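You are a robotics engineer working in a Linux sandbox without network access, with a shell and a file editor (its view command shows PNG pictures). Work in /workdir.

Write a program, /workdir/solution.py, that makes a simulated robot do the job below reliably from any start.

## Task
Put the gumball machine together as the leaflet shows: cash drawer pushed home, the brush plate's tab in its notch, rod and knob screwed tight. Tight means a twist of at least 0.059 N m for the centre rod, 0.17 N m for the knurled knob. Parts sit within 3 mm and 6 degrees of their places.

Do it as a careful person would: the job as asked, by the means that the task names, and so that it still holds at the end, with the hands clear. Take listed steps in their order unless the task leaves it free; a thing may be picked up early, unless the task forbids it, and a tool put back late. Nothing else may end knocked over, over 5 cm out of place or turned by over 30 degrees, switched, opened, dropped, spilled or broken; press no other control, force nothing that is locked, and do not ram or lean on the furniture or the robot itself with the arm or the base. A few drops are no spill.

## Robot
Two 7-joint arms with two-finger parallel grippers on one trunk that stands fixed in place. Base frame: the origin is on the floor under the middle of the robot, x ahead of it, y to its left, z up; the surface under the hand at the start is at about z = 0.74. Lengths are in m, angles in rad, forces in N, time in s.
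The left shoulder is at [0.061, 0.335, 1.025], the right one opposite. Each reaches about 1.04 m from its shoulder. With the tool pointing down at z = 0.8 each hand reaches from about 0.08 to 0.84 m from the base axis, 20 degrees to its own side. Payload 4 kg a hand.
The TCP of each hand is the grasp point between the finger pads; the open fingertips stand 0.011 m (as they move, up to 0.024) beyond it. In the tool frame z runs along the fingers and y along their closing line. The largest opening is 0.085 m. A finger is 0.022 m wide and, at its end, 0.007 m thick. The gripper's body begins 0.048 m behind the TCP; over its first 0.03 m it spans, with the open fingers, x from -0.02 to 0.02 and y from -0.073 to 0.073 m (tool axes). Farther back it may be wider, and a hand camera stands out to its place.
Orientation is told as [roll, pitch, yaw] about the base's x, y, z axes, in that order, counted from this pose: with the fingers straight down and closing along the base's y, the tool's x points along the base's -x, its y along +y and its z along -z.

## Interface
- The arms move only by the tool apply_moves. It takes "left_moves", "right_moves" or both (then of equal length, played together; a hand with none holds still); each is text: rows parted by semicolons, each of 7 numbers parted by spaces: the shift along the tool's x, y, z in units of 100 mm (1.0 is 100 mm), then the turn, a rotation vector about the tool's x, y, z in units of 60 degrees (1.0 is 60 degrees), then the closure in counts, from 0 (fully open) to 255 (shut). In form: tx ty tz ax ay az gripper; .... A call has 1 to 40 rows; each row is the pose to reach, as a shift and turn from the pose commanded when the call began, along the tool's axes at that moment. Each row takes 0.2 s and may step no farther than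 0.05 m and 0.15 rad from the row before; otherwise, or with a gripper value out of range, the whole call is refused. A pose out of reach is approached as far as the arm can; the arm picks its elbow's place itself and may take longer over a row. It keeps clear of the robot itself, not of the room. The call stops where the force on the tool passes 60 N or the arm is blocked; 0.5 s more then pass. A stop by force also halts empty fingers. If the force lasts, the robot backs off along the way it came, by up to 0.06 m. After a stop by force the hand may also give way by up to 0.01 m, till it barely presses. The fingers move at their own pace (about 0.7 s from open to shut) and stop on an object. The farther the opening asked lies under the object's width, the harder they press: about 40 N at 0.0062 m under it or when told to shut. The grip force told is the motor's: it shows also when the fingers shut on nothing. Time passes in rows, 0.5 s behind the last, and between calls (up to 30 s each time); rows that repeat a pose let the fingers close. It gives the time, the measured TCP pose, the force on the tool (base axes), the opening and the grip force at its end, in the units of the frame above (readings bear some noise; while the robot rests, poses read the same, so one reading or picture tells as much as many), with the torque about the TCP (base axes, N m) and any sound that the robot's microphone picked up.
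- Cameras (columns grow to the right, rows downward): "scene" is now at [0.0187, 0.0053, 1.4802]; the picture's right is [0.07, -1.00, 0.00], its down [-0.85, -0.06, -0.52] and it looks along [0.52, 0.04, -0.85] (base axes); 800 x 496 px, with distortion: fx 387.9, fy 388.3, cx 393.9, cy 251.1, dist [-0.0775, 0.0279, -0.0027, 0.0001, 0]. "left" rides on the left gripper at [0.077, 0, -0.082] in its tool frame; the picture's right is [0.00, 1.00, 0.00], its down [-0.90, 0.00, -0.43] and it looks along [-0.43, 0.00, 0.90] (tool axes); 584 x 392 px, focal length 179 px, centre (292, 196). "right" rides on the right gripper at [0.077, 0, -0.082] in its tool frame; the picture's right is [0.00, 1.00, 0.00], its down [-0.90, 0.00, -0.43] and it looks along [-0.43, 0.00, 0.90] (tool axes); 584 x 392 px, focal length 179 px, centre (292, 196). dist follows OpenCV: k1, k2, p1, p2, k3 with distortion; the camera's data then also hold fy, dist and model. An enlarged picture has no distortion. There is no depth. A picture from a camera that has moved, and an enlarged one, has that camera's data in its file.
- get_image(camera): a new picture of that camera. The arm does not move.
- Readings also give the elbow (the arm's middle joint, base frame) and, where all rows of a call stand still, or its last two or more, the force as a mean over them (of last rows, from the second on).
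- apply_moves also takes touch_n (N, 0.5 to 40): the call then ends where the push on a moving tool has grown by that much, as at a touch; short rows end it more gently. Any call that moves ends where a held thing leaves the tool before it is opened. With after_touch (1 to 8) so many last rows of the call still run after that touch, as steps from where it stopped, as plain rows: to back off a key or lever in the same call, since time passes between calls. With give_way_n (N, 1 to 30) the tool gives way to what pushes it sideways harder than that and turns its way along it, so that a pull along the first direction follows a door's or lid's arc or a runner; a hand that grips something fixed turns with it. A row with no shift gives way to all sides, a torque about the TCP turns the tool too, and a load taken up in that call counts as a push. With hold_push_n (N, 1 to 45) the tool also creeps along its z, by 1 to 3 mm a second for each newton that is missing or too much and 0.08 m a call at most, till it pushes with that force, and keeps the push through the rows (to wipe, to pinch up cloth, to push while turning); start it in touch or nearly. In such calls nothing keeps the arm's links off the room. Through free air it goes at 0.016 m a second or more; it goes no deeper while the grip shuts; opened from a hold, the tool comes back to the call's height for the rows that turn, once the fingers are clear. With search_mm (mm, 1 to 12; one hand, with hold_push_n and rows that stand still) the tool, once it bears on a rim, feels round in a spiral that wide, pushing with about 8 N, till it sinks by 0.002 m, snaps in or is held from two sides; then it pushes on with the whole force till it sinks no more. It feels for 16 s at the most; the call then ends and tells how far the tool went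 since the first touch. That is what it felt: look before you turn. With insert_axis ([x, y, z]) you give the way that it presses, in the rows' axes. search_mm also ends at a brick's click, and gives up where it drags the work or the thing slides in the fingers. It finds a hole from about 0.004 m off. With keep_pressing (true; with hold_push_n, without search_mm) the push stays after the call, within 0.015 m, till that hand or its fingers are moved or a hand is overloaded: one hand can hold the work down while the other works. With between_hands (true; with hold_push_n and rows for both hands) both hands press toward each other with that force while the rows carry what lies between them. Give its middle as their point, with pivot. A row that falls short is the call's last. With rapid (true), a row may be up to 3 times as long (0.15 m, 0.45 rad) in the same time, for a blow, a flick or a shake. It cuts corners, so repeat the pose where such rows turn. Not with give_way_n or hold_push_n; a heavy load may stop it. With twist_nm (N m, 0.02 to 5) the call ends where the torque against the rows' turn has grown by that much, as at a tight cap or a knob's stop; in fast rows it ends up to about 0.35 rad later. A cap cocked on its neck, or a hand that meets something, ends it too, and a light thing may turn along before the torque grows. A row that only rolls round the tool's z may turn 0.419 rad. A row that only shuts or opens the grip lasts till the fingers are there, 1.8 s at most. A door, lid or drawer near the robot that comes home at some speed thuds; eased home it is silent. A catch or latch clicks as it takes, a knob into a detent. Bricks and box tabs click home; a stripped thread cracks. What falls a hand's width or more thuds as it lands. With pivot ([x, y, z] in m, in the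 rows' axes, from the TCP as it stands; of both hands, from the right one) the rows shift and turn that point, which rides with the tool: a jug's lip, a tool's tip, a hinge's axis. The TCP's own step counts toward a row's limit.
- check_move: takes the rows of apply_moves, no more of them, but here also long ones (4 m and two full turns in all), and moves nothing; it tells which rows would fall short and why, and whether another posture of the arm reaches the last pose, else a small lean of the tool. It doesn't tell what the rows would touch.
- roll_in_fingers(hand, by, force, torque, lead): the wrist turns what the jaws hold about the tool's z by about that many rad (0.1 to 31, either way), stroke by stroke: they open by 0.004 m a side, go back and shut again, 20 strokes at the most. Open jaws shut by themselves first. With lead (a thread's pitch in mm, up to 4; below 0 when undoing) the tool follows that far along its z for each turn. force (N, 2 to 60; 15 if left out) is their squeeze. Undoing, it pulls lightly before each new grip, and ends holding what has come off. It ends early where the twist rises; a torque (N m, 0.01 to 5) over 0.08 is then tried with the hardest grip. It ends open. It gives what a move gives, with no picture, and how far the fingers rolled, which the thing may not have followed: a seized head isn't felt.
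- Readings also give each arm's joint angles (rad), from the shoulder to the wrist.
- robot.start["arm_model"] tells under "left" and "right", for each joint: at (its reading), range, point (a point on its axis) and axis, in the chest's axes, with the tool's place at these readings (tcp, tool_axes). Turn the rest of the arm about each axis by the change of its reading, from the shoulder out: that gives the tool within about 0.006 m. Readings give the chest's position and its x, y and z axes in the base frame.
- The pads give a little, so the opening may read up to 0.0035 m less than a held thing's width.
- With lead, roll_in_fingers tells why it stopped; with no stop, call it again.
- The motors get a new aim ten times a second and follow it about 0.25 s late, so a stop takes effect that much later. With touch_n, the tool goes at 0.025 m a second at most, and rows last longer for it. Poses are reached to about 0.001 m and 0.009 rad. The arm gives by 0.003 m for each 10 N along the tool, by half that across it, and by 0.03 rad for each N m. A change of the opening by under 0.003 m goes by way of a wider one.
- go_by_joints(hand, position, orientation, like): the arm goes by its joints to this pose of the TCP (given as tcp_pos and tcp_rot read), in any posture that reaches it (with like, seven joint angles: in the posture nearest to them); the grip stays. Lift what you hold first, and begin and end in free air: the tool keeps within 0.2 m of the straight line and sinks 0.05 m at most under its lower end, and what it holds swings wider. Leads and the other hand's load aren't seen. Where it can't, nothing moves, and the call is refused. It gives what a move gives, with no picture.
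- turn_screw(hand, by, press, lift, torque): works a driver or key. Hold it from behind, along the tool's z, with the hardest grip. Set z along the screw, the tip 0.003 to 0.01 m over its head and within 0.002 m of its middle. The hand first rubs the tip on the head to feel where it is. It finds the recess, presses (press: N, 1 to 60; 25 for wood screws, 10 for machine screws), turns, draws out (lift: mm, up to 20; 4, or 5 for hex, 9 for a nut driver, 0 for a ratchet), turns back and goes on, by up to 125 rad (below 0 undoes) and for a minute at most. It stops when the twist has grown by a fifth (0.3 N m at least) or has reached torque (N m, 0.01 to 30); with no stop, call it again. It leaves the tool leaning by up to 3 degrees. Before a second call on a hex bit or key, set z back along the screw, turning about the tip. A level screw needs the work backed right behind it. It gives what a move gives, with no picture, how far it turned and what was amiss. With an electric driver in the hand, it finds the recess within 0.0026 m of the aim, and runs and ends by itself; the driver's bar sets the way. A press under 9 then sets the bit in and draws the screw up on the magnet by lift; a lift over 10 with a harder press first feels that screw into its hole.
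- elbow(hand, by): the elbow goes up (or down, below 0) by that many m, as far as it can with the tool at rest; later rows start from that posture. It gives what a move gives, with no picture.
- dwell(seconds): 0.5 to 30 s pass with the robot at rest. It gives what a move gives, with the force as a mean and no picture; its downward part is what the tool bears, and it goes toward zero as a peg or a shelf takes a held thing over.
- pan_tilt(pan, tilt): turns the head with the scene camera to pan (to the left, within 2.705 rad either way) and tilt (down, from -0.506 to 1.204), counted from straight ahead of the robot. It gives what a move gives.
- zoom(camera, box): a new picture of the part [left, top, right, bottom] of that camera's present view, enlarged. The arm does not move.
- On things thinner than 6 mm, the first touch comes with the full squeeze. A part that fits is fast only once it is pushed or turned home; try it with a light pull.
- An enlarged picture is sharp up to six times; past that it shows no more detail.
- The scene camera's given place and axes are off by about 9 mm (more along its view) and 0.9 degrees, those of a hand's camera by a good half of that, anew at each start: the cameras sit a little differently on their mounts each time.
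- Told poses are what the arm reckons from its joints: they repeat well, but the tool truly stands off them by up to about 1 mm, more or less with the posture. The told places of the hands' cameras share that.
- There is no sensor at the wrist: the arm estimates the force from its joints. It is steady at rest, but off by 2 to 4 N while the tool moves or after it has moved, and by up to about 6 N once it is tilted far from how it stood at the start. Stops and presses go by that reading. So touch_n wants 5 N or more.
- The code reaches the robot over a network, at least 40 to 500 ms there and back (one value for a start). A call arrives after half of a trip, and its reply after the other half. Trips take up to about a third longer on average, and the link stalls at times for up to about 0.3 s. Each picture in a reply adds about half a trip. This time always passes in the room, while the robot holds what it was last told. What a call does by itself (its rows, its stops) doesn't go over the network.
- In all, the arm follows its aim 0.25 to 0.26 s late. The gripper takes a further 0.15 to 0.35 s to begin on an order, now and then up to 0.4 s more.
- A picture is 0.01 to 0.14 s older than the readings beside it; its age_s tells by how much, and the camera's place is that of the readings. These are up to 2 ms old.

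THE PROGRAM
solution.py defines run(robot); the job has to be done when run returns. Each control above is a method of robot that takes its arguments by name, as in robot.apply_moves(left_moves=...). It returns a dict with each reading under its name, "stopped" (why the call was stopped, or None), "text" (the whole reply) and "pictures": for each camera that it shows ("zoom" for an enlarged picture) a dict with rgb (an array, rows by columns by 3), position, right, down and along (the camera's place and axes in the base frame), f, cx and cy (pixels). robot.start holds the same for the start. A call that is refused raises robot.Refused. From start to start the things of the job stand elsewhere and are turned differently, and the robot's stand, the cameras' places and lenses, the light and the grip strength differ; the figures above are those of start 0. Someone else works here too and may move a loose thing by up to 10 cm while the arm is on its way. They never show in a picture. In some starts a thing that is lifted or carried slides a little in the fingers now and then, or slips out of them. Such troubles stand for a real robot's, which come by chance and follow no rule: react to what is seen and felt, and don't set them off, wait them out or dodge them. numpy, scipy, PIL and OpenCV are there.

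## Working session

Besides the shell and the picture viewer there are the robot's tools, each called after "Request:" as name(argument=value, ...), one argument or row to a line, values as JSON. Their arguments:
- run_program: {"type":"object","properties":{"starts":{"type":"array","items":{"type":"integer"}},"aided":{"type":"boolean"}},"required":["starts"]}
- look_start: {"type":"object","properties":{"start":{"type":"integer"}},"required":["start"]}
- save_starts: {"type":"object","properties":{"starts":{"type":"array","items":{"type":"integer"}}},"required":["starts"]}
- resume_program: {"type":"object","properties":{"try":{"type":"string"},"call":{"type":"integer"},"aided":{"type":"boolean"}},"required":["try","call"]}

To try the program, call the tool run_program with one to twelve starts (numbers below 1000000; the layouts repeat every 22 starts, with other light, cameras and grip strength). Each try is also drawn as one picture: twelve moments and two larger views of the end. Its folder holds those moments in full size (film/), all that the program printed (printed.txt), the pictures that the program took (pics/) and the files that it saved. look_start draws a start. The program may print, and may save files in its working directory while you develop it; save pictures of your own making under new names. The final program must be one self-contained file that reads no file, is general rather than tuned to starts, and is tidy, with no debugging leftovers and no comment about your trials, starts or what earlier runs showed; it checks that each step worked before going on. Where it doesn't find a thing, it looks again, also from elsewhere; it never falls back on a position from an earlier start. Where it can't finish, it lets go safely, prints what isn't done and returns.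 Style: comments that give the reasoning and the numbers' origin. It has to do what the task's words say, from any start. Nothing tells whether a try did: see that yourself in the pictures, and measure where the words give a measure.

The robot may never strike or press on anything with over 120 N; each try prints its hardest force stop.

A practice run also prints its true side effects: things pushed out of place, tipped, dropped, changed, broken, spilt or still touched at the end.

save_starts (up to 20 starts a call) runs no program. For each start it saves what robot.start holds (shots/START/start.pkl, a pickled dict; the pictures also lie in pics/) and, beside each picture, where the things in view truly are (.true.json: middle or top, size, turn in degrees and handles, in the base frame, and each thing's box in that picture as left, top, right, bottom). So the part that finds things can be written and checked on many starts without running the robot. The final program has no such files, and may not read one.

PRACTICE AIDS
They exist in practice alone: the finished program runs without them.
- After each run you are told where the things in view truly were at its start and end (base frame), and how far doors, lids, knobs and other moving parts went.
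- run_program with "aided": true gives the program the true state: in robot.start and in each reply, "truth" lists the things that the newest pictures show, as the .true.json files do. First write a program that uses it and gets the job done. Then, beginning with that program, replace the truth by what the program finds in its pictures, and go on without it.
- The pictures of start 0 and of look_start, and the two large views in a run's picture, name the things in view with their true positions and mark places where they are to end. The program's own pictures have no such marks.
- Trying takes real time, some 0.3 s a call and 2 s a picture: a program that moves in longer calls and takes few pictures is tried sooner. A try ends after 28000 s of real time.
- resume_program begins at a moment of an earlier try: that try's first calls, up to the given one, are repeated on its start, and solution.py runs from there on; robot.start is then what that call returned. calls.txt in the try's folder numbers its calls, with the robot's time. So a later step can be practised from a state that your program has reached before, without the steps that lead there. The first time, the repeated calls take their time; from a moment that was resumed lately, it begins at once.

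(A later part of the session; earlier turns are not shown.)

```bash
cd /workdir; cat src/s6*
```

```text
# ---------------------------------------------------------------- planning

ORDER = ('drawer', 'wheel', 'plate', 'rod', 'globe', 'ring', 'lid', 'knob')

# How a part is gripped: its width there, and the opening to come with; the height of the lowest
# corner of the fingertips, and the middle of the contact, in the part's frame; the headings, as
# first and step from the part's x, or None for any; the greatest tilt with which it is mounted.
Grip = namedtuple('Grip', 'width opening low point headings lean')
GRIPS = dict(
    body=Grip(0.014, 0.036, 0.086, (0, 0, 0.094), None, 0.3),                   # by its post
    drawer=Grip(0.013, 0.034, 0.004, (0.0445, 0, 0.012), (0, np.pi), 0.3),      # by its handle
    wheel=Grip(0.024, 0.044, 0.013, (0, 0, 0.020), None, 0.3),                  # by the hubs,
    plate=Grip(0.033, 0.050, 0.0045, (0, 0, 0.010), (0, np.pi / 2), 0.15),      # clear of the springs
    rod=Grip(0.012, 0.040, 0.074, (0, 0, 0.092), (np.pi / 2, np.pi / 3), 0.6),  # across the flats
    globe=Grip(0.052, 0.076, 0.102, (0, 0, 0.108), None, 0.3),                  # by its neck
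    ring=Grip(0.060, 0.080, 0.002, (0, 0, 0.008), None, 0.15),
    lid=Grip(0.022, 0.042, 0.0175, (0, 0, 0.022), None, 0.15),                  # by its boss
    knob=Grip(0.0245, 0.046, 0.004, (0, 0, 0.009), None, 0.0))

# Heights of a part's foot over the body's, found by touch: when home, and when it hovers clear of
# the stud that it goes over. Rod and knob bear on their threads this much above home.
SEAT = dict(drawer=0.012, wheel=0.078, plate=0.089, rod=0.104, globe=0.094, ring=0.1975, lid=0.205, knob=0.231)
HOVER = dict(drawer=0.020, wheel=0.122, plate=0.122, rod=0.150, globe=0.250, ring=0.248, lid=0.248, knob=0.248)
THREAD = dict(rod=0.006, knob=0.006)
PITCH = 0.001
STROKE = 0.8        # how far the wrist turns at a stroke when the fingers screw
# The drawer's middle before the body's axis: hovering clear of the plinth, with its end on the
# plinth's lip, far enough in to stay when let go, and home.
DRAWER_CLEAR, DRAWER_LIP, DRAWER_IN, DRAWER_HOME = 0.120, 0.1055, 0.050, 0.0242
BACK = 0.075        # a hand comes from this far behind its grip, where its camera sees all the part
RAISE = 0.035       # a part is lifted straight up by this, which also frees the rod from its peg
TILTS = (0, 0.15, -0.15, 0.3, -0.3, 0.45, 0.6, 0.75)
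SLANTS = (0.65, -0.65, 0.92, -0.92, 1.12, -1.12)

Plan = namedtuple('Plan', 'cost arm grip goal')     # goal: the frame that the part is carried to


def seat_of(name, body, height=None, out=DRAWER_HOME, yaw=0.0):
    """A part's frame on the body, home unless told otherwise."""
    return body @ upright((out * (name == 'drawer'), 0), yaw, SEAT[name] if height is None else height)


def landing_of(name, body, yaw=0.0):
    """A part's frame when it has been lowered onto the body, and is not yet screwed."""
    return seat_of(name, body, SEAT[name] + THREAD.get(name, 0), yaw=yaw)


def standoff(tilt):
    """How far out on the drawer's handle a leaning finger has to go to keep off the drawer's
    front, which stands 13 mm over the handle's middle."""
    return max(0.013 * abs(np.tan(tilt)) + 0.012 / np.cos(tilt) - 0.0135, 0)


def grip_pose(name, part, heading, tilt, beside=np.inf):
    """The pose that grips a standing part. The pads are 22 mm wide, so a tilt lowers one of their
    corners. That one is kept at its height, and brought toward the middle of the contact. The
    other stays within beside of the part's axis."""
    grip, slope = GRIPS[name], abs(tilt)
    height = grip.low + 0.011 * np.sin(slope)
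    x, ahead = 0, min(0.009 * np.sin(slope), beside - 0.011 * np.cos(slope))
    if name == 'drawer':
        x, ahead = grip.point[0] + standoff(tilt), (grip.point[2] - height) * np.tan(slope)
    tips = put(part, np.array([x, 0, height])) + np.sign(tilt) * ahead * unit(heading)
    return backed(np.r_[tips, heading, tilt, 0], fingertip(grip.width))


def grip_poses(name, part, azimuth, lean):
    """The poses that grip a part as it is, tilted against its axis by lean at the most."""
    grip, shape, fall = GRIPS[name], SHAPES[name], lean_of(part)
    if fall > np.pi - TIPPED:       # on its head, it is gripped as though that were its foot
        part = turned(part, put(part, shape.middle), np.pi * part[:3, 1])
    headings = azimuth - yaw_of(part) + steps(2.4, 0.3)
    if TIPPED < lean_of(part):
        headings = np.arctan2(part[2, 1], part[2, 0]) + np.array([0, np.pi])
    elif grip.headings:
        headings = grip.headings[0] + np.arange(0, 6.28, grip.headings[1])
    # A part that has tipped over is gripped so that the hand clears the table before and after
    # it has turned the part by a quarter.
    tilts, beside = (SLANTS, shape.radius - 0.0015) if fall > TIPPED else (TILTS, np.inf)
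    return [pose_of(part @ tool_frame(grip_pose(name, np.eye(4), heading, tilt, beside)), azimuth)
            for heading, tilt in product(headings, tilts)
            if abs(tilt) <= lean and (name != 'drawer' or standoff(tilt) < 0.01)]


def rise_of(name, part):
    """How far a part is lifted straight up. One that has tipped over needs room to swing."""
    return RAISE + GRIPS[name].point[2] * (lean_of(part) > TIPPED)


def part_lumps(name, pose):
    """A part as flat lumps along its foot."""
    lumps = []
    for x, y, length, width, rounding, _ in SHAPES[name].columns:
        short = max(min(length, width), 0.008 * (length > 0))
        spots = product(*(np.linspace(-1, 1, 2 * int(np.ceil(size / 0.03)) + 1) * size if size > 0 else [0]
                          for size in (length - short, width - short)))
        lumps += [(x + u, y + v, 0, rounding + 1.25 * short, 0) for u, v in spots]
    return placed(pose, np.array(lumps))


def placed(pose, lumps):
    return np.c_[put(pose, lumps[:, :3]), lumps[:, 3:]]


def along(poses, lumps):
    """The lumps of a hand and its load, at each of these poses."""
    return np.array([placed(tool_frame(pose), lumps) for pose in poses])


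def laden(name, held):
    return np.r_[hand_lumps(GRIPS[name].width), part_lumps(name, held)]


def gaps(lumps, things):
    """For each pose's lumps, how far they keep from these things (name: frame) or over them."""
    least = np.full(lumps.shape[:-2], 1.0)
    for name, pose in things.items():
        columns = SHAPES[name].columns
        local = put(np.linalg.inv(pose), lumps[..., None, :3])
        beside = norm(np.maximum(abs(local[..., :2] - columns[:, :2]) - columns[:, 2:4], 0), axis=-1)
        beyond = np.maximum(local[..., 2] - columns[:, 5], -local[..., 2])
        gap = np.maximum(beside - columns[:, 4] - lumps[..., 3:4], beyond - lumps[..., 4:])
        least = np.minimum(least, gap.min(axis=(-2, -1)))
    return least


def without(things, *names):
    return {name: pose for name, pose in things.items() if name not in names}


def around(things, name, pose):
    """The things that a hand at this part has to keep clear of: not those that it sits on."""
    return {other: place for other, place in things.items()
            if other != name and (name == 'drawer' or apart(place, pose) > 0.03)}


def cheapest(plans):
    return min(plans, key=lambda plan: plan.cost, default=None)


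def ranked(plans):
    """The plans that are possible, the best first."""
    return sorted((plan for plan in plans if plan.cost < np.inf), key=lambda plan: plan.cost)


def distinct(plans, by_heading):
    """The first of these plans for each arm and tilt, and for each heading too if asked."""
    firsts = {}
    for plan in plans:
        firsts.setdefault((plan.arm.side, round(plan.grip[4], 2), round(plan.grip[3], 2) * by_heading), plan)
    return list(firsts.values())


def best_of(plans):
    return next(iter(ranked(plans)), None)


class Planner:
    """Chooses grips, places and ways. things always maps names to frames."""

    def __init__(self, arms, table):
        self.arms, self.table = arms, table

    def room(self, lumps):
        return (lookup(self.table.room, lumps) - lumps[..., 3]).min(axis=-1)

    def price(self, arm, poses, lumps, things):
        """What speaks against these poses: little room, tilt, a wound wrist. Infinite if they
        are out of reach or touch something."""
        if not all(arm.reaches(pose) for pose in poses):
            return np.inf
        swept = along(poses, lumps)
        # The chart of tall things errs on the safe side: the leaflet leans away.
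        gap = min(gaps(swept, things).min(), self.room(swept).min() + 0.005)
        # The fingers may come near the table, the rest of the hand may not.
        over = swept[..., 2] - swept[..., 4] - TABLE - 0.005 * (swept[..., 4] > 0.015)
        if gap < 0.004 or over[swept[..., 4] > 0].min() < 0:
            return np.inf
        return (40 * max(0.022 - gap, 0) + abs(poses[0][4]) + 2 * abs(poses[0][5])
                + 0.05 * (poses[0][3] - arm.azimuth(poses[0])) ** 2)

    def lookouts(self, point, things, arms=None):
        """Plans to look at this point from above all loose things, each from another side; the
        best first."""
        plans = []
        for arm, turn in product(arms or self.arms, (0, 0.7, -0.7)):
            poses = [look_pose(point, arm.azimuth(point) + turn, tilt, max(z - point[2], 0.1))
                     for tilt, z in product((0.25, 0.5, 0.7, 0.9), (0.94, 1.03))]
            unparking = 0.1 * np.allclose(arm.pose, arm.parking)
            plans.append(cheapest(Plan(self.price(arm, [pose], hand_lumps(0.085), things) + pose[2] + unparking,
                                       arm, pose, None) for pose in poses))
        return ranked(plans)

    def sighting(self, arm, hover, base, things):
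        """A pose near the hovering one, from which the camera sees the base past the held part."""
        lumps, others, options = laden(arm.load, arm.held), without(things, arm.load), []
        for back, side, rise in product((0.045, 0.025), (0, 0.04, -0.04, 0.08, -0.08, 0.14, -0.14), (0.005, 0.04, 0.08)):
            shift = rise * UP - back * unit(hover[3]) + side * unit(hover[3] + np.pi / 2)
            pose = shifted(hover, shift)
            if self.price(arm, [pose], lumps, others) < np.inf:
                hidden = 1 - arm.would_see(pose, MOUNTED[base], things[base])
                # Seen end on, the grey rod hardly shows before the grey parts under it.
                end_on = max(0.035 - apart(tool_frame(pose) @ arm.camera, things[base]), 0) * (base == 'rod')
                options.append(Plan(norm(shift) + hidden ** 3 + 3 * end_on, arm, pose, None))
        return cheapest(options).grip if options else hover

    def screwing(self, name, things):
        """A plan to turn a part that sits on its thread, with room for the wrist's strokes."""
        part, plans = things[name], []
        for arm, turn in product(self.arms, steps(1.5, 0.5)):
            poses = [grip_pose(name, part, arm.azimuth(part[:3, 3]) + turn + stroke, 0)
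                     for stroke in (0, -STROKE, STROKE)]
            cost = self.price(arm, poses, hand_lumps(GRIPS[name].opening), around(things, name, part))
            plans.append(Plan(cost, arm, poses[0], None))
        return best_of(plans)

    def grips(self, name, part, things, lean=np.inf):
        """The ways to pick this part up, the best first."""
        grip, plans = GRIPS[name], []
        lumps = np.r_[hand_lumps(grip.opening), hand_lumps(grip.width)]
        for arm in self.arms:
            for pose in grip_poses(name, part, arm.azimuth(part[:3, 3]), lean):
                poses = [pose, backed(pose, BACK / 2), backed(pose, BACK), shifted(pose, rise_of(name, part) * UP)]
                cost = self.price(arm, poses, lumps, around(things, name, part))
                # With a finger between its springs, the plate has little play.
                cost += 0.7 * (name == 'plate' and abs(wrap(pose[3] - yaw_of(part), np.pi)) < 0.1)
                plans.append(Plan(cost, arm, pose, None))
        return ranked(plans)

    def mounting(self, arm, name, held, things):
        """The cheapest way for this arm to mount a part that it holds so: cost and hovering frame."""
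        body = things['body']
        if name == 'drawer':
            stops = [seat_of(name, body, HOVER[name], DRAWER_CLEAR), seat_of(name, body, out=DRAWER_LIP),
                     seat_of(name, body, out=0.08), seat_of(name, body, out=DRAWER_IN)]
            poses = [arm.pose_for(stop, held) for stop in stops]
            poses.append(shifted(poses[0], 0.05 * UP))
            cost = max(self.price(arm, poses, hand_lumps(GRIPS[name].opening), without(things, name)),
                       self.price(arm, poses, laden(name, held), without(things, name, 'body')))
            # From behind the handle, the camera sees little of the drawer.
            return cost + 0.4 * (held[0, 0] > 0), stops[0]
        yaws = [0.0]
        if name != 'plate':
            yaws = (arm.azimuth(body[:3, 3]) - arm.pose_for(body, held)[3]) + np.array([0, 0.5, -0.5, 1, -1, 1.6, -1.6])
        beside = around(things, name, body)
        options = []
        for yaw in yaws:
            stops = [seat_of(name, body, height, yaw=yaw) for height in (HOVER[name], SEAT[name])]
            poses = [arm.pose_for(stop, held) for stop in stops]
            options.append((self.price(arm, poses, hand_lumps(GRIPS[name].opening), beside), stops[0]))
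            if options[-1][0] < abs(poses[0][4]) + 0.05:
                break
        return min(options, key=lambda option: option[0])

    def direct(self, name, part, things):
        """The best plan to pick the part up and mount it in one go, or None."""
        plans = []
        # A round part can be mounted with any heading, so one grip for each arm and tilt will do.
        for plan in distinct(self.grips(name, part, things, GRIPS[name].lean), name in ('drawer', 'plate')):
            cost, goal = self.mounting(plan.arm, name, np.linalg.inv(tool_frame(plan.grip)) @ part, things)
            plans.append(plan._replace(cost=plan.cost + cost, goal=goal))
        return best_of(plans)

    def nominal(self, arm, name, part, tilt):
        """Whether the arm reaches a part at this frame with its camera on the far side."""
        return arm.reaches(grip_pose(name, part, arm.azimuth(part[:3, 3]), tilt))

    def mounters(self, name, body):
        """The arms and tilts that reach over the body with this part."""
        over = body @ upright((0, 0), z=HOVER[name] + 0.004)
        return [(arm, tilt) for arm, tilt in product(self.arms, TILTS)
                if 0 <= tilt <= GRIPS[name].lean and self.nominal(arm, name, over, tilt)]

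    def spots(self, name, things):
        """Places on the table for a part, and how much room it has at each."""
        radius = SHAPES[name].radius
        spots = CELLS[::5, ::5][self.table.top[::5, ::5] > radius + 0.02]
        lumps = np.c_[spots, np.tile([radius, 0], (len(spots), 1))][:, None]
        return spots, np.minimum(gaps(lumps, things), lookup(self.table.room, spots) - radius - 0.01)

    def placings(self, arm, name, held, spot, things, axes):
        """Plans to set a part, held so, down at this spot, leaning as with these axes; the best
        first."""
        rest, plans = SHAPES[name].laid(axes), []
        unturned = arm.pose_for(upright(spot) @ rest, held)[3]
        for turn in (0, 0.6, -0.6, 1.2, -1.2, 1.8, -1.8, 2.4, -2.4):
            goal = upright(spot, arm.azimuth(spot) + turn - unturned) @ rest
            pose = arm.pose_for(goal, held)
            poses = [pose, backed(pose, BACK), shifted(pose, RAISE * UP)]
            plans.append(Plan(self.price(arm, poses, hand_lumps(GRIPS[name].opening), things), arm, pose, goal))
        return ranked(plans)

    def refuge(self, arm, things, taken):
        """A plan to be rid of the held part, as it was and near where it came from, but not at
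        the places taken."""
        name, others = arm.load, without(things, arm.load)
        axes = things[name][:3, :3] if lean_of(things[name]) > TIPPED else np.eye(3)
        spots, free = self.spots(name, others)
        for place in taken:
            free[norm(spots - place, axis=1) < 0.12] = 0
        cost = norm(spots - things[name][:3, 3], axis=1) + 12 * np.maximum(0.05 - free, 0)
        plans = (best_of(self.placings(arm, name, arm.held, spots[i], others, axes))
                 for i in np.argsort(cost) if free[i] > 0.012)
        return next(filter(None, plans), None)

    def aside(self, name, things, lanes, site):
        """A plan to stand the part clear of the lanes, if possible where it can be mounted from
        once the body is at the site. A part on its head is laid on its side first."""
        part, shape, others = things[name], SHAPES[name], without(things, name)
        spots, free = self.spots(name, others)
        free = np.minimum(free, self.spots(name, {'body': site})[1] - 0.01)
        if len(lanes):
            beside = norm(spots[:, None, :2] - lanes[:, :2], axis=2) - lanes[:, 3] - shape.radius
            free = np.minimum(free, np.maximum(beside, lanes[:, 2] - lanes[:, 4] - TABLE - shape.height).min(axis=1))
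        # A spot is good if it is near, roomy and at an easy reach for an arm that can mount the part.
        helpers = [arm for arm, _ in self.mounters(name, site)] or self.arms
        strain = np.min([abs(norm(spots[:, :2] - arm.shoulder[:2], axis=1) - 0.53) for arm in helpers], axis=0)
        way = norm(spots[:, :2] - part[:2, 3], axis=1)
        cost = way + 12 * np.maximum(0.05 - free, 0) + 6 * np.maximum(strain - 0.11, 0)
        grips = distinct(self.grips(name, part, things), bool(GRIPS[name].headings))
        grips = [plan for plan in grips if plan.cost < grips[0].cost + 0.5][:8]
        # What blocks the drawer now is cleared away before its turn.
        later = {'body': site} if len(lanes) else {**others, 'body': site}
        plans, stopgap = [], None
        for i in [i for i in np.argsort(cost) if free[i] > 0.022]:
            if plans and cost[i] + grips[0].cost > cheapest(plans).cost or len(plans) > 5:
                break
            for plan in grips:
                tool, axes, on_head = tool_frame(plan.grip), np.eye(3), lean_of(part) > np.pi - TIPPED
                if on_head:
                    axes = spin(-np.sign(plan.grip[4]) * np.pi / 2 * tool[:3, 1]) @ part[:3, :3]
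                placings = self.placings(plan.arm, name, np.linalg.inv(tool) @ part, spots[i], others, axes)
                for placing in placings[:None if GRIPS[name].headings or on_head else 1]:
                    option = plan._replace(cost=plan.cost + placing.cost + cost[i], goal=placing.goal)
                    stopgap = stopgap or (option if way[i] > 0.04 and not on_head else None)
                    onward = (best_of(self.grips(name, placing.goal, later)) if on_head
                              else self.direct(name, placing.goal, later))
                    if onward:
                        plans.append(option._replace(cost=option.cost + onward.cost))
        return cheapest(plans) or stopgap

    def pushing(self, things):
        """A plan for shut fingertips to push the drawer home; its pose is the one at the end."""
        drawer, plans = seat_of('drawer', things['body']), []
        out = drawer[:3, 0]
        for arm, side, tilt in product(self.arms, (0, np.pi), TILTS[:6]):
            azimuth = arm.azimuth(drawer[:3, 3])
            pose = grip_pose('drawer', drawer, azimuth + wrap(yaw_of(drawer) + side - azimuth), tilt)
            # From the grip on the handle to behind it: its last 7.5 mm, half a pad, and what a
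            # tilt brings forward of the pad over the handle's height.
            pose = shifted(pose, out * (0.0075 + 0.011 / np.cos(tilt) + 0.007 * abs(np.tan(tilt)) - standoff(tilt)))
            poses = [pose, shifted(pose, 0.036 * out), shifted(pose, 0.036 * out + 0.06 * UP)]
            plans.append(Plan(self.price(arm, poses, hand_lumps(0.0), without(things, 'drawer')), arm, pose, None))
        return best_of(plans)

    def drawer_lane(self, fixed):
        """The cost and the lumps of the easiest way to put the drawer in, or None."""
        drawer, options = seat_of('drawer', fixed['body']), []
        push = self.pushing(fixed)
        for arm, side, tilt in product(self.arms if push else (), (0, np.pi), TILTS[:5]):
            held = np.linalg.inv(tool_frame(grip_pose('drawer', drawer, yaw_of(drawer) + side, tilt))) @ drawer
            options.append((self.mounting(arm, 'drawer', held, fixed)[0], arm, held))
        cost, arm, held = min(options, key=lambda option: option[0], default=(np.inf, None, None))
        if cost == np.inf:
            return None
        poses = [arm.pose_for(seat_of('drawer', fixed['body'], out=out), held)
                 for out in np.linspace(DRAWER_IN, DRAWER_CLEAR, 4)]
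        lumps = np.r_[hand_lumps(GRIPS['drawer'].opening), part_lumps('drawer', held)]
        return cost + push.cost, np.vstack([*along(poses, lumps), *along([push.grip], hand_lumps(0.0))])

    def site(self, things):
        """Where the body is to stand. Returns its frame, the lanes that its way there and the
        drawer's need, and the parts in those. Each part to be handled twice costs 1."""
        body = things['body']
        fixed = {name: things[name] for name in ('block', 'rod') if name in things}
        loose = without(things, 'body', *fixed)
        picks = {name: {(arm, tilt) for arm, tilt in product(self.arms, TILTS)
                        if self.nominal(arm, name, moved(things[name], np.r_[RAISE * UP, 0, 0, 0]), tilt)}
                 for name in ORDER[1:] if name in things}
        options = []
        for shift in product(steps(0.24, 0.02), steps(0.24, 0.02), [0]):
            site, way = moved(body, np.r_[shift, 0, 0, 0]), norm(shift)
            if way and (way < 0.025 or lookup(self.table.top, site[:3, 3]) < 0.09
                        or lookup(self.table.room, site[:3, 3]) < 0.13):
                continue
            # A shifted body ends a few mm off its aim, so it is aimed well inside the reach.
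            spare = moved(site, np.r_[0.012 * unit(0.0) * bool(way), 0, 0, 0])
            able = {name: set(self.mounters(name, spare)) for name in ORDER[1:]}
            if not all(able.values()) or 'rod' in picks and not able['rod'] & picks['rod']:
                continue
            track = np.vstack([part_lumps('body', moved(body, np.r_[np.array(shift) * share, 0, 0, 0]))
                               for share in np.linspace(0.3, 1, 2 + int(way / 0.03))])[:None if way else 0]
            if way and gaps(track, fixed) < 0.008:
                continue
            blockers = {name for name in loose if way and gaps(track, {name: loose[name]}) < 0.008}
            twice = {name for name in picks if not able[name] & picks[name]}
            options.append((0.7 * bool(way) + 6 * way, blockers, twice, site, track))
        best = None
        for cost, blockers, twice, site, track in sorted(options, key=lambda o: o[0] + len(o[1] | o[2])):
            if best and cost + len(blockers | twice) > best[0]:
                break
            lane = self.drawer_lane({**fixed, 'body': site})
            if lane:
                blockers = blockers | {name for name in without(loose, 'drawer')
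                                       if gaps(lane[1], {name: loose[name]}) < 0.01}
                cost += lane[0] + len(blockers | twice)
                if not best or cost < best[0]:
                    best = (cost, site, np.r_[track, lane[1]], sorted(blockers))
        if not best:
            raise GiveUp('there is no place for the body where the hands can work on it')
        return best[1:]

    def route(self, arm, goal, lumps, things, least):
        """Poses that lead up, over and down to the goal: as low as the things allow, but at
        least this high. Near tall things the hand turns on a detour toward the robot."""
        def polar(pose):
            azimuth = arm.azimuth(pose)
            return np.r_[norm(pose[:2] - arm.shoulder[:2]), azimuth / 2, pose[2], pose[3] - azimuth, pose[4:]]

        def plain(pose):
            return np.r_[arm.shoulder[:2] + pose[0] * unit(2 * pose[1])[:2], pose[2], pose[3] + 2 * pose[1], pose[4:]]

        start, end = polar(arm.pose), polar(goal)
        best = None
        for height, detour in product(np.arange(least, 1.2, 0.025), (0, 0.5, 1)):
            up, over = (np.r_[pose[:2], max(pose[2], height), pose[3:]] for pose in (start, end))
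            place = (up[:3] + over[:3]) / 2
            place[:2] += detour * (np.array([0.5, -0.2 * arm.sign]) - place[:2])
            stops = [start, up, *([np.r_[place, up[3:]], np.r_[place, over[3:]]] if detour else []), over, end]
            poses = [arm.pose] + [arm.in_reach(plain(pose)) for a, b in zip(stops, stops[1:]) if norm(b - a) > 1e-4
                                  for pose in between(a, b, 0.022, 0.09)] + [goal]
            swept = along(poses, lumps)
            way = np.r_[0, np.cumsum(norm(np.diff(poses, axis=0)[:, :2], axis=1))]
            lacks = []
            for gap in (gaps(swept, things), self.room(swept)):
                # Near its ends, a way needs no more room than they have.
                need = np.minimum(0.022, np.minimum(gap[0] + way / 3, gap[-1] + (way[-1] - way) / 3) - 0.003)
                lacks.append(max((need - gap).max(), 0))
            cost = 50 * lacks[0] + 10 * lacks[1] + height + 0.05 * detour
            if not best or cost < best[0]:
                best = (cost, lacks[0], poses[1:])
            if best[0] <= height + 0.025:
                break
        if best[1] > 0.012:
            raise Setback(f'the {arm.side} hand has no free way')
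        return best[2]
```

```bash
cd /workdir; cat src/s7*
```

```text
# ---------------------------------------------------------------- keeping track

SEARCH = ('body', 'block', 'lid', 'wheel', 'drawer', 'ring', 'plate', 'globe', 'knob')  # the plainest first
# A part matches by 0.35 to 0.8 in the scene camera and by 0.5 to 0.9 in a hand's, less in the
# shade of the fingers; other things seldom by more than 0.3.
FAINT, LIKELY, SURE = 0.2, 0.28, 0.4
# The views for measuring a camera's mount: turn, tilt, height over the part, shift to the side.
# Turns tell the camera's place, heights and tilts its direction. The last repeats the first.
ROUND = ((0, 0, 0.05, 0), (2, 0, 0.05, 0), (-2, 0, 0.05, 0), (0, 0, 0.19, 0.09), (0, 0, 0.19, -0.09),
         (0, 0.55, 0.06, 0), (0, 0, 0.05, 0))
MOUNT_UNITS = np.array([MM, MM, MM, 0.002, 0.002, 0.002])


def surroundings(shape, pose, margin):
    """Points that span the part and a margin round it."""
    return (put(pose, shape.hull)[:, None] + margin * unit(np.arange(4) * np.pi / 2)).reshape(-1, 3)


class Scout:
    """Moves the arms about and knows where the things are."""

    def __init__(self, robot):
        self.robot = robot
        self.arms = [Arm(robot, side) for side in ('left', 'right')]
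        self.things = {}            # name: frame
        self.mounted = []           # the parts that are on the machine
        self.doubted = set()        # the things that may no longer be at their frames
        self.fallen = set()         # those that may no longer stand level on the table
        self.missed = set()         # those that a hunt has not found
        self.mistaken = []          # names and frames that a closer look has ruled out
        self.close_ups = {}         # name: the arm and the view that it was last inspected with
        self.scene_mount = np.zeros(6)
        self.scene_error = 0.035    # how far the scene camera errs on the table, till it is measured
        self.scene_box = None
        self.furnishings = 0        # a mask of all that the head sees but the table and the parts
        self.planner = None

    def go(self, arm, goal):
        """Takes a hand to the goal, with the other out of the way. An empty hand travels above
        all loose things, wherever they may have been put; a part is carried as low as it can be."""
        for other in self.arms:
            if other is not arm and not np.allclose(other.pose, other.parking):
                self.travel(other, other.parking)
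        self.travel(arm, goal)

    def travel(self, arm, goal):
        lumps = laden(arm.load, arm.held) if arm.load else hand_lumps(arm.opening)
        least = min(arm.pose[2], goal[2]) if arm.load else TABLE + 0.19
        stopped = arm.play(self.planner.route(arm, goal, lumps, without(self.things, arm.load), least))
        if stopped:
            arm.exit = [arm.in_reach(shifted(arm.pose, 0.08 * UP))]
            raise Setback(f'the {arm.side} arm was stopped: {stopped}')

    def park(self):
        for arm in self.arms:
            if not np.allclose(arm.pose, arm.parking):
                if self.planner:
                    self.travel(arm, arm.parking)
                else:       # the hands begin above everything
                    arm.move(np.r_[0.52, 0.3 * arm.sign, 1.12, 0, 0, 0], arm.parking)

    def look_at(self, point, arms=None):
        """Takes a hand to where it sees this point from above. Returns its arm."""
        plan = best_of(self.planner.lookouts(point, self.things, arms))
        if not plan:
            raise Setback('no hand can look at the machine', 'body')
        self.go(plan.arm, plan.grip)
        return plan.arm

    def pegged(self):
        """Whether the rod stands on its block, as it does at first."""
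        if 'rod' not in self.things:
            return True
        rod = self.things['rod']
        return ('rod' not in self.fallen and abs(rod[2, 3] - TABLE - PEG) < MM
                and apart(rod, self.things.get('block', rod)) < 0.01)

    def over_machine(self, name, pose):
        """Whether a part at this frame is on the machine, or would fall onto it."""
        ground = SHAPES[name].ground(pose)
        return ground[2, 3] > TABLE + 0.06 and apart(ground, self.things['body']) < 0.1

    def note(self, name, pose):
        """Notes a thing's frame, and those of the things that ride on it."""
        if name == 'body' and name in self.things:
            change = pose @ np.linalg.inv(self.things[name])
            self.things.update({part: change @ self.things[part] for part in self.mounted})
        if name == 'block' and self.pegged():
            self.things['rod'] = moved(pose, np.r_[PEG * UP, 0, 0, 0])
        self.things[name] = pose

    def doubt(self, name, dropped=None):
        """Has a thing looked for at the next survey. Till then it is steered round where it was,
        or under the frame that it has dropped from."""
        if name == 'rod' and self.pegged():
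            self.doubted.add('block')
        if name in self.mounted:
            self.mounted.remove(name)
            dropped = self.things[name]
        if dropped is not None and name in ORDER:
            ground = SHAPES[name].ground(dropped)
            ground[2, 3] = TABLE + PEG * (apart(ground, self.things['block']) < 0.03)
            self.things[name] = landing_of(name, self.things['body']) if self.over_machine(name, dropped) else ground
            self.fallen.add(name)
        self.doubted.add(name)
        self.mistaken = [entry for entry in self.mistaken if entry[0] not in self.doubted]

    def scene_view(self):
        """An enlarged picture of the table from the head."""
        self.park()
        if not self.scene_box:
            self.robot.pan_tilt(pan=0.1, tilt=0.85)
            whole = self.robot.get_image(camera='scene')['pictures']['scene']
            top = CELLS[Table(View(whole, camera_of(whole), self.scene_mount), {}).top > 0]
            top = top[norm(top[:, :2], axis=1) < 1.05]
            self.scene_box = zoom_box(whole, camera_of(whole), np.r_[top - 0.03 * UP, top + 0.1 * UP])
        picture = self.robot.zoom(camera='scene', box=self.scene_box)['pictures']['zoom']
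        view = View(picture, camera_of(picture), self.scene_mount)
        view.blind = view.blind | self.furnishings
        return view

    def chart(self, view):
        table = Table(view, self.things)
        table.room -= self.scene_error
        self.planner = Planner(self.arms, table)

    def ruled_out(self, name, pose):
        middle = SHAPES[name].middle
        return any(name == other and norm(put(pose, middle) - put(place, middle)) < 0.015
                   for other, place in self.mistaken)

    def guesses(self, view, name, least):
        """The frames where this view shows the thing at least so well, the best first."""
        view.hide(without(self.things, name, *(self.mounted if name == 'body' else ['rod'] * (name == 'block'))))
        found = [entry for rest in SHAPES[name].rests[:None if name in self.fallen else 1]
                 for entry in candidates(view, name, self.planner.table, rest)]
        return [pose for match, pose in sorted(found, key=lambda entry: -entry[0])
                if match > least and not self.ruled_out(name, pose)][:3]

    def sightings(self, view, name):
        """Where the head sees a thing, unless that is where it is known to be; the best first."""
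        shape, known, match = SHAPES[name], self.things.get(name), 0
        if name == 'rod' and (self.pegged() or name not in self.doubted):
            return []       # too thin for the head to watch
        if name in self.fallen and name in self.doubted:
            return [known] * bool(self.over_machine(name, known)) + self.guesses(view, name, LIKELY)
        if known is not None:
            view.focus(known, self.things)
            match = view.match(shape, settle_on(view, shape, known, 0.003 + self.scene_error))[0]
        return self.guesses(view, name, max(LIKELY, match + 0.1)) if match < SURE else []

    def survey(self):
        """Looks over the table. What is new, has moved or is in doubt is then inspected by a hand."""
        view = self.scene_view()
        self.chart(view)
        self.doubted |= set(SEARCH) - set(self.things)
        known, news = dict(self.things), {}
        for name in (*SEARCH, 'rod'):
            news[name] = [] if name in self.mounted else self.sightings(view, name)
            if news[name]:
                self.note(name, news[name][0])
        if not any(news.values()) and not self.doubted:
            # While all parts are accounted for, the rest can be told from them.
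            if not self.scene_error:
                rest = largest((view.colours['other'] > 0.5) & (view.cover(self.things, 8) == 0))
                self.furnishings = cv2.dilate(rest.astype(np.uint8), np.ones((7, 7), np.uint8))
            return
        self.chart(view)
        for name, poses in news.items():
            if poses and not any(self.inspect(name, pose) for pose in poses):
                if name in known:
                    self.note(name, known[name])
                else:
                    del self.things[name]
            if name in self.doubted:
                self.hunt(name)
        self.chart(view)

    def inspect(self, name, guess):
        """Has a hand look at the thing from above. Returns whether it is there."""
        if self.ruled_out(name, guess):
            return False
        pose = self.measure_fallen(name, guess) if name in self.fallen else self.measure(name, guess)
        if pose is None:
            self.mistaken.append((name, guess))
            return False
        self.note(name, pose)
        self.doubted.discard(name)
        self.missed.discard(name)
        # A part that stands on its thread may be held by it, and is not lifted off again.
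        if name in THREAD and self.over_machine(name, pose) and lean_of(pose) < LEVEL:
            landing = landing_of(name, self.things['body'])
            if apart(pose, landing) < 0.003 and pose[2, 3] < landing[2, 3] + 0.002:
                self.mounted.append(name)
                self.fallen.discard(name)
        return True

    def measure(self, name, guess):
        """The frame of a thing that stands level near the guess, or None."""
        # Under the globe the body hardly shows, but the machine's top marks its axis as well.
        mark = next((top for top in ('lid', 'ring', 'globe') if name == 'body' and top in self.mounted), name)
        shape, aim = (SHAPES[name], guess) if mark == name else (MOUNTED[mark], seat_of(mark, guess))
        span = 0.012 + self.scene_error
        for plan in self.planner.lookouts(put(aim, shape.height * UP), self.things):
            self.go(plan.arm, plan.grip)
            view = plan.arm.view(surroundings(shape, aim, span))
            view.focus(aim, without(self.things, name, *self.mounted))
            # Till a camera's mount is measured, its height is off as well.
            pose = locate(view, shape, aim, span, 0.02 * (not plan.arm.calibrated))
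            if view.match(shape, pose)[0] < SURE:
                break
            if mark in ('body', 'plate'):
                pose = front_of(view, pose) if mark == 'body' else turned_to_fit(view, shape, pose)
            if pose is not None:
                self.close_ups[mark] = (plan.arm, view)
                return upright(pose[:2, 3], yaw_of(pose if mark == name else guess), guess[2, 3])
        return None

    def propped(self, view, name, pose):
        """The frame of a fallen part, with another lean if it has something to lean on."""
        shape = SHAPES[name]
        ground = shape.ground(pose)
        reach = norm((put(pose, shape.hull) - ground[:3, 3])[:, :2], axis=1).max()
        if all(apart(ground, place) > reach + SHAPES[other].radius for other, place in without(self.things, name).items()):
            return pose
        return loosened(view, shape, pose)

    def measure_fallen(self, name, guess):
        """The frame of a part that lies in any way near the guess, or None."""
        shape, span = SHAPES[name], 0.03
        ground, reach = shape.ground(guess), span + max(shape.radius, shape.height / 2)
        # From a little in front of it, its sides show as well.
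        for plan in self.planner.lookouts(put(ground, shape.middle) - 0.04 * unit(0.0), self.things)[:1]:
            self.go(plan.arm, plan.grip)
            view = plan.arm.view(put(ground, corners(-reach, reach, -reach, reach, 0, shape.height)))
            view.hide(around(self.things, name, ground))
            pose = view.best(shape, (self.propped(view, name, locate(view, shape, ground @ rest, span))
                                     for rest in shape.rests))
            match, shown = view.match(shape, pose)
            # The straight edges of cartons and leaflet match a rod fairly well, but have no table round them.
            if match > SURE and shown > 0.4 and view.bareness(shape, pose, without(self.things, name)) > 0.75:
                return turned_to_fit(view, shape, pose) if name == 'plate' else pose
        return None

    def hunt(self, name):
        """Looks with the hands for a thing: where it was, and from there all over the table."""
        spots = CELLS[::50, ::50][self.planner.table.top[::50, ::50] > -0.04]
        if name in self.things:
            if self.inspect(name, self.things[name]):
                return
            self.fallen |= {name} & set(ORDER)
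            start = self.things[name][:3, 3]
        else:       # what the head has never seen is most likely behind the body
            start = self.things['body'][:3, 3] * [1.15, 1.15, 1] if 'body' in self.things else spots.mean(axis=0)
        for spot in sorted(spots, key=lambda spot: norm(spot - start)):
            for plan in self.planner.lookouts(spot, self.things)[:1]:
                self.go(plan.arm, plan.grip)
                view = plan.arm.view(spot + corners(-0.15, 0.15, -0.15, 0.15, 0, 0))
                if any(self.inspect(name, pose) for pose in self.guesses(view, name, LIKELY)):
                    return
        if name in self.missed:
            raise GiveUp(f'the {name} is nowhere on the table')
        self.missed.add(name)
        raise Setback(f'the {name} is not to be found', name)

    def calibrate(self, arm):
        """Measures the mount of a hand's camera: only the true one lets views from all round
        agree on where a part stands."""
        def poses_for(name):
            top = put(self.things[name], SHAPES[name].height * UP)
            azimuth = arm.azimuth(top)
            poses = [shifted(look_pose(top, azimuth + turn, tilt, height), side * unit(azimuth + np.pi / 2))
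                     for turn, tilt, height, side in ROUND]
            return [pose for pose in map(arm.in_reach, poses)
                    if self.planner.price(arm, [pose], hand_lumps(0.085), self.things) < 0.25 + abs(pose[4])]

        def merit(name):
            return len(poses_for(name)) - 8 * abs(norm(self.things[name][:2, 3] - arm.shoulder[:2]) - 0.52)

        name = max(('body', 'wheel', 'ring', 'drawer', 'lid', 'plate'), key=merit)
        shape, part, views, seen = SHAPES[name], self.things[name], [], []
        for pose in poses_for(name):
            self.go(arm, pose)
            views.append(arm.view(surroundings(shape, part, 0.02)))
            views[-1].focus(part, self.things)
            seen.append(settle_on(views[-1], shape, part, 0.021, lift=0.02))
            if views[-1].match(shape, seen[-1])[0] < SURE:
                raise Setback(f'the {name} is no longer where it was', name)
        mount, freedom = arm.mount, np.r_[SLIDE, TURN[:shape.period > 0]] * [MM, MM, MM, 0.02, 0.02, 0.02]

        def misses(x):
            for view in views:
                view.remount(mount + x[:6] * MOUNT_UNITS)
            return [view.misses(moved(part, x[6:] @ freedom), edges) for view, edges in zip(views, snapped)]

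        for tolerance in (5, 0.5, 0.25):
            snapped = [view.snap(shape, pose, 0.8 * MM) for view, pose in zip(views, seen)]
            x = solve(lambda x: np.concatenate(misses(x)), 6 + len(freedom), tolerance)
            worst = max(np.median(abs(miss)) if len(miss) else np.inf for miss in misses(x))
            mount, part = mount + x[:6] * MOUNT_UNITS, moved(part, x[6:] @ freedom)
            seen = [view.fit(shape, part, np.r_[SLIDE, LIFT], (1.5, 0.8)) for view in views]
        if len(views) < 4 or worst > 0.6:
            raise Setback(f'the views of the {arm.side} camera disagree', name)
        arm.mount, arm.calibrated = mount, True
        self.close_ups[name] = (arm, views[-1])
        for name, (other, view) in self.close_ups.items():
            if other is arm and name in self.things:
                view.remount(mount)
                self.note(name, settle_on(view, SHAPES[name], self.things[name], 0.015))

    def calibrate_scene(self):
        """Measures the mount of the scene camera on the things that the hands have measured."""
        view, pairs = self.scene_view(), []
        for name in SEARCH:
            view.hide({})
            seen = settle_on(view, SHAPES[name], self.things[name], self.scene_error)
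            if view.match(SHAPES[name], seen)[0] > SURE:
                pairs.append((self.things[name], view.snap(SHAPES[name], seen, 2 * MM)))
        if len(pairs) < 4:
            raise Setback('the head sees too few of the parts')

        def misses(x):
            view.remount(self.scene_mount + x * MOUNT_UNITS)
            # The weight keeps the pull toward the told mount in proportion to the hands' errors.
            return 0.1 * np.concatenate([view.misses(pose, edges) for pose, edges in pairs])

        for tolerance in (2, 0.3, 0.1):
            self.scene_mount = self.scene_mount + solve(misses, 6, tolerance) * MOUNT_UNITS
        self.scene_error = 0.0
```

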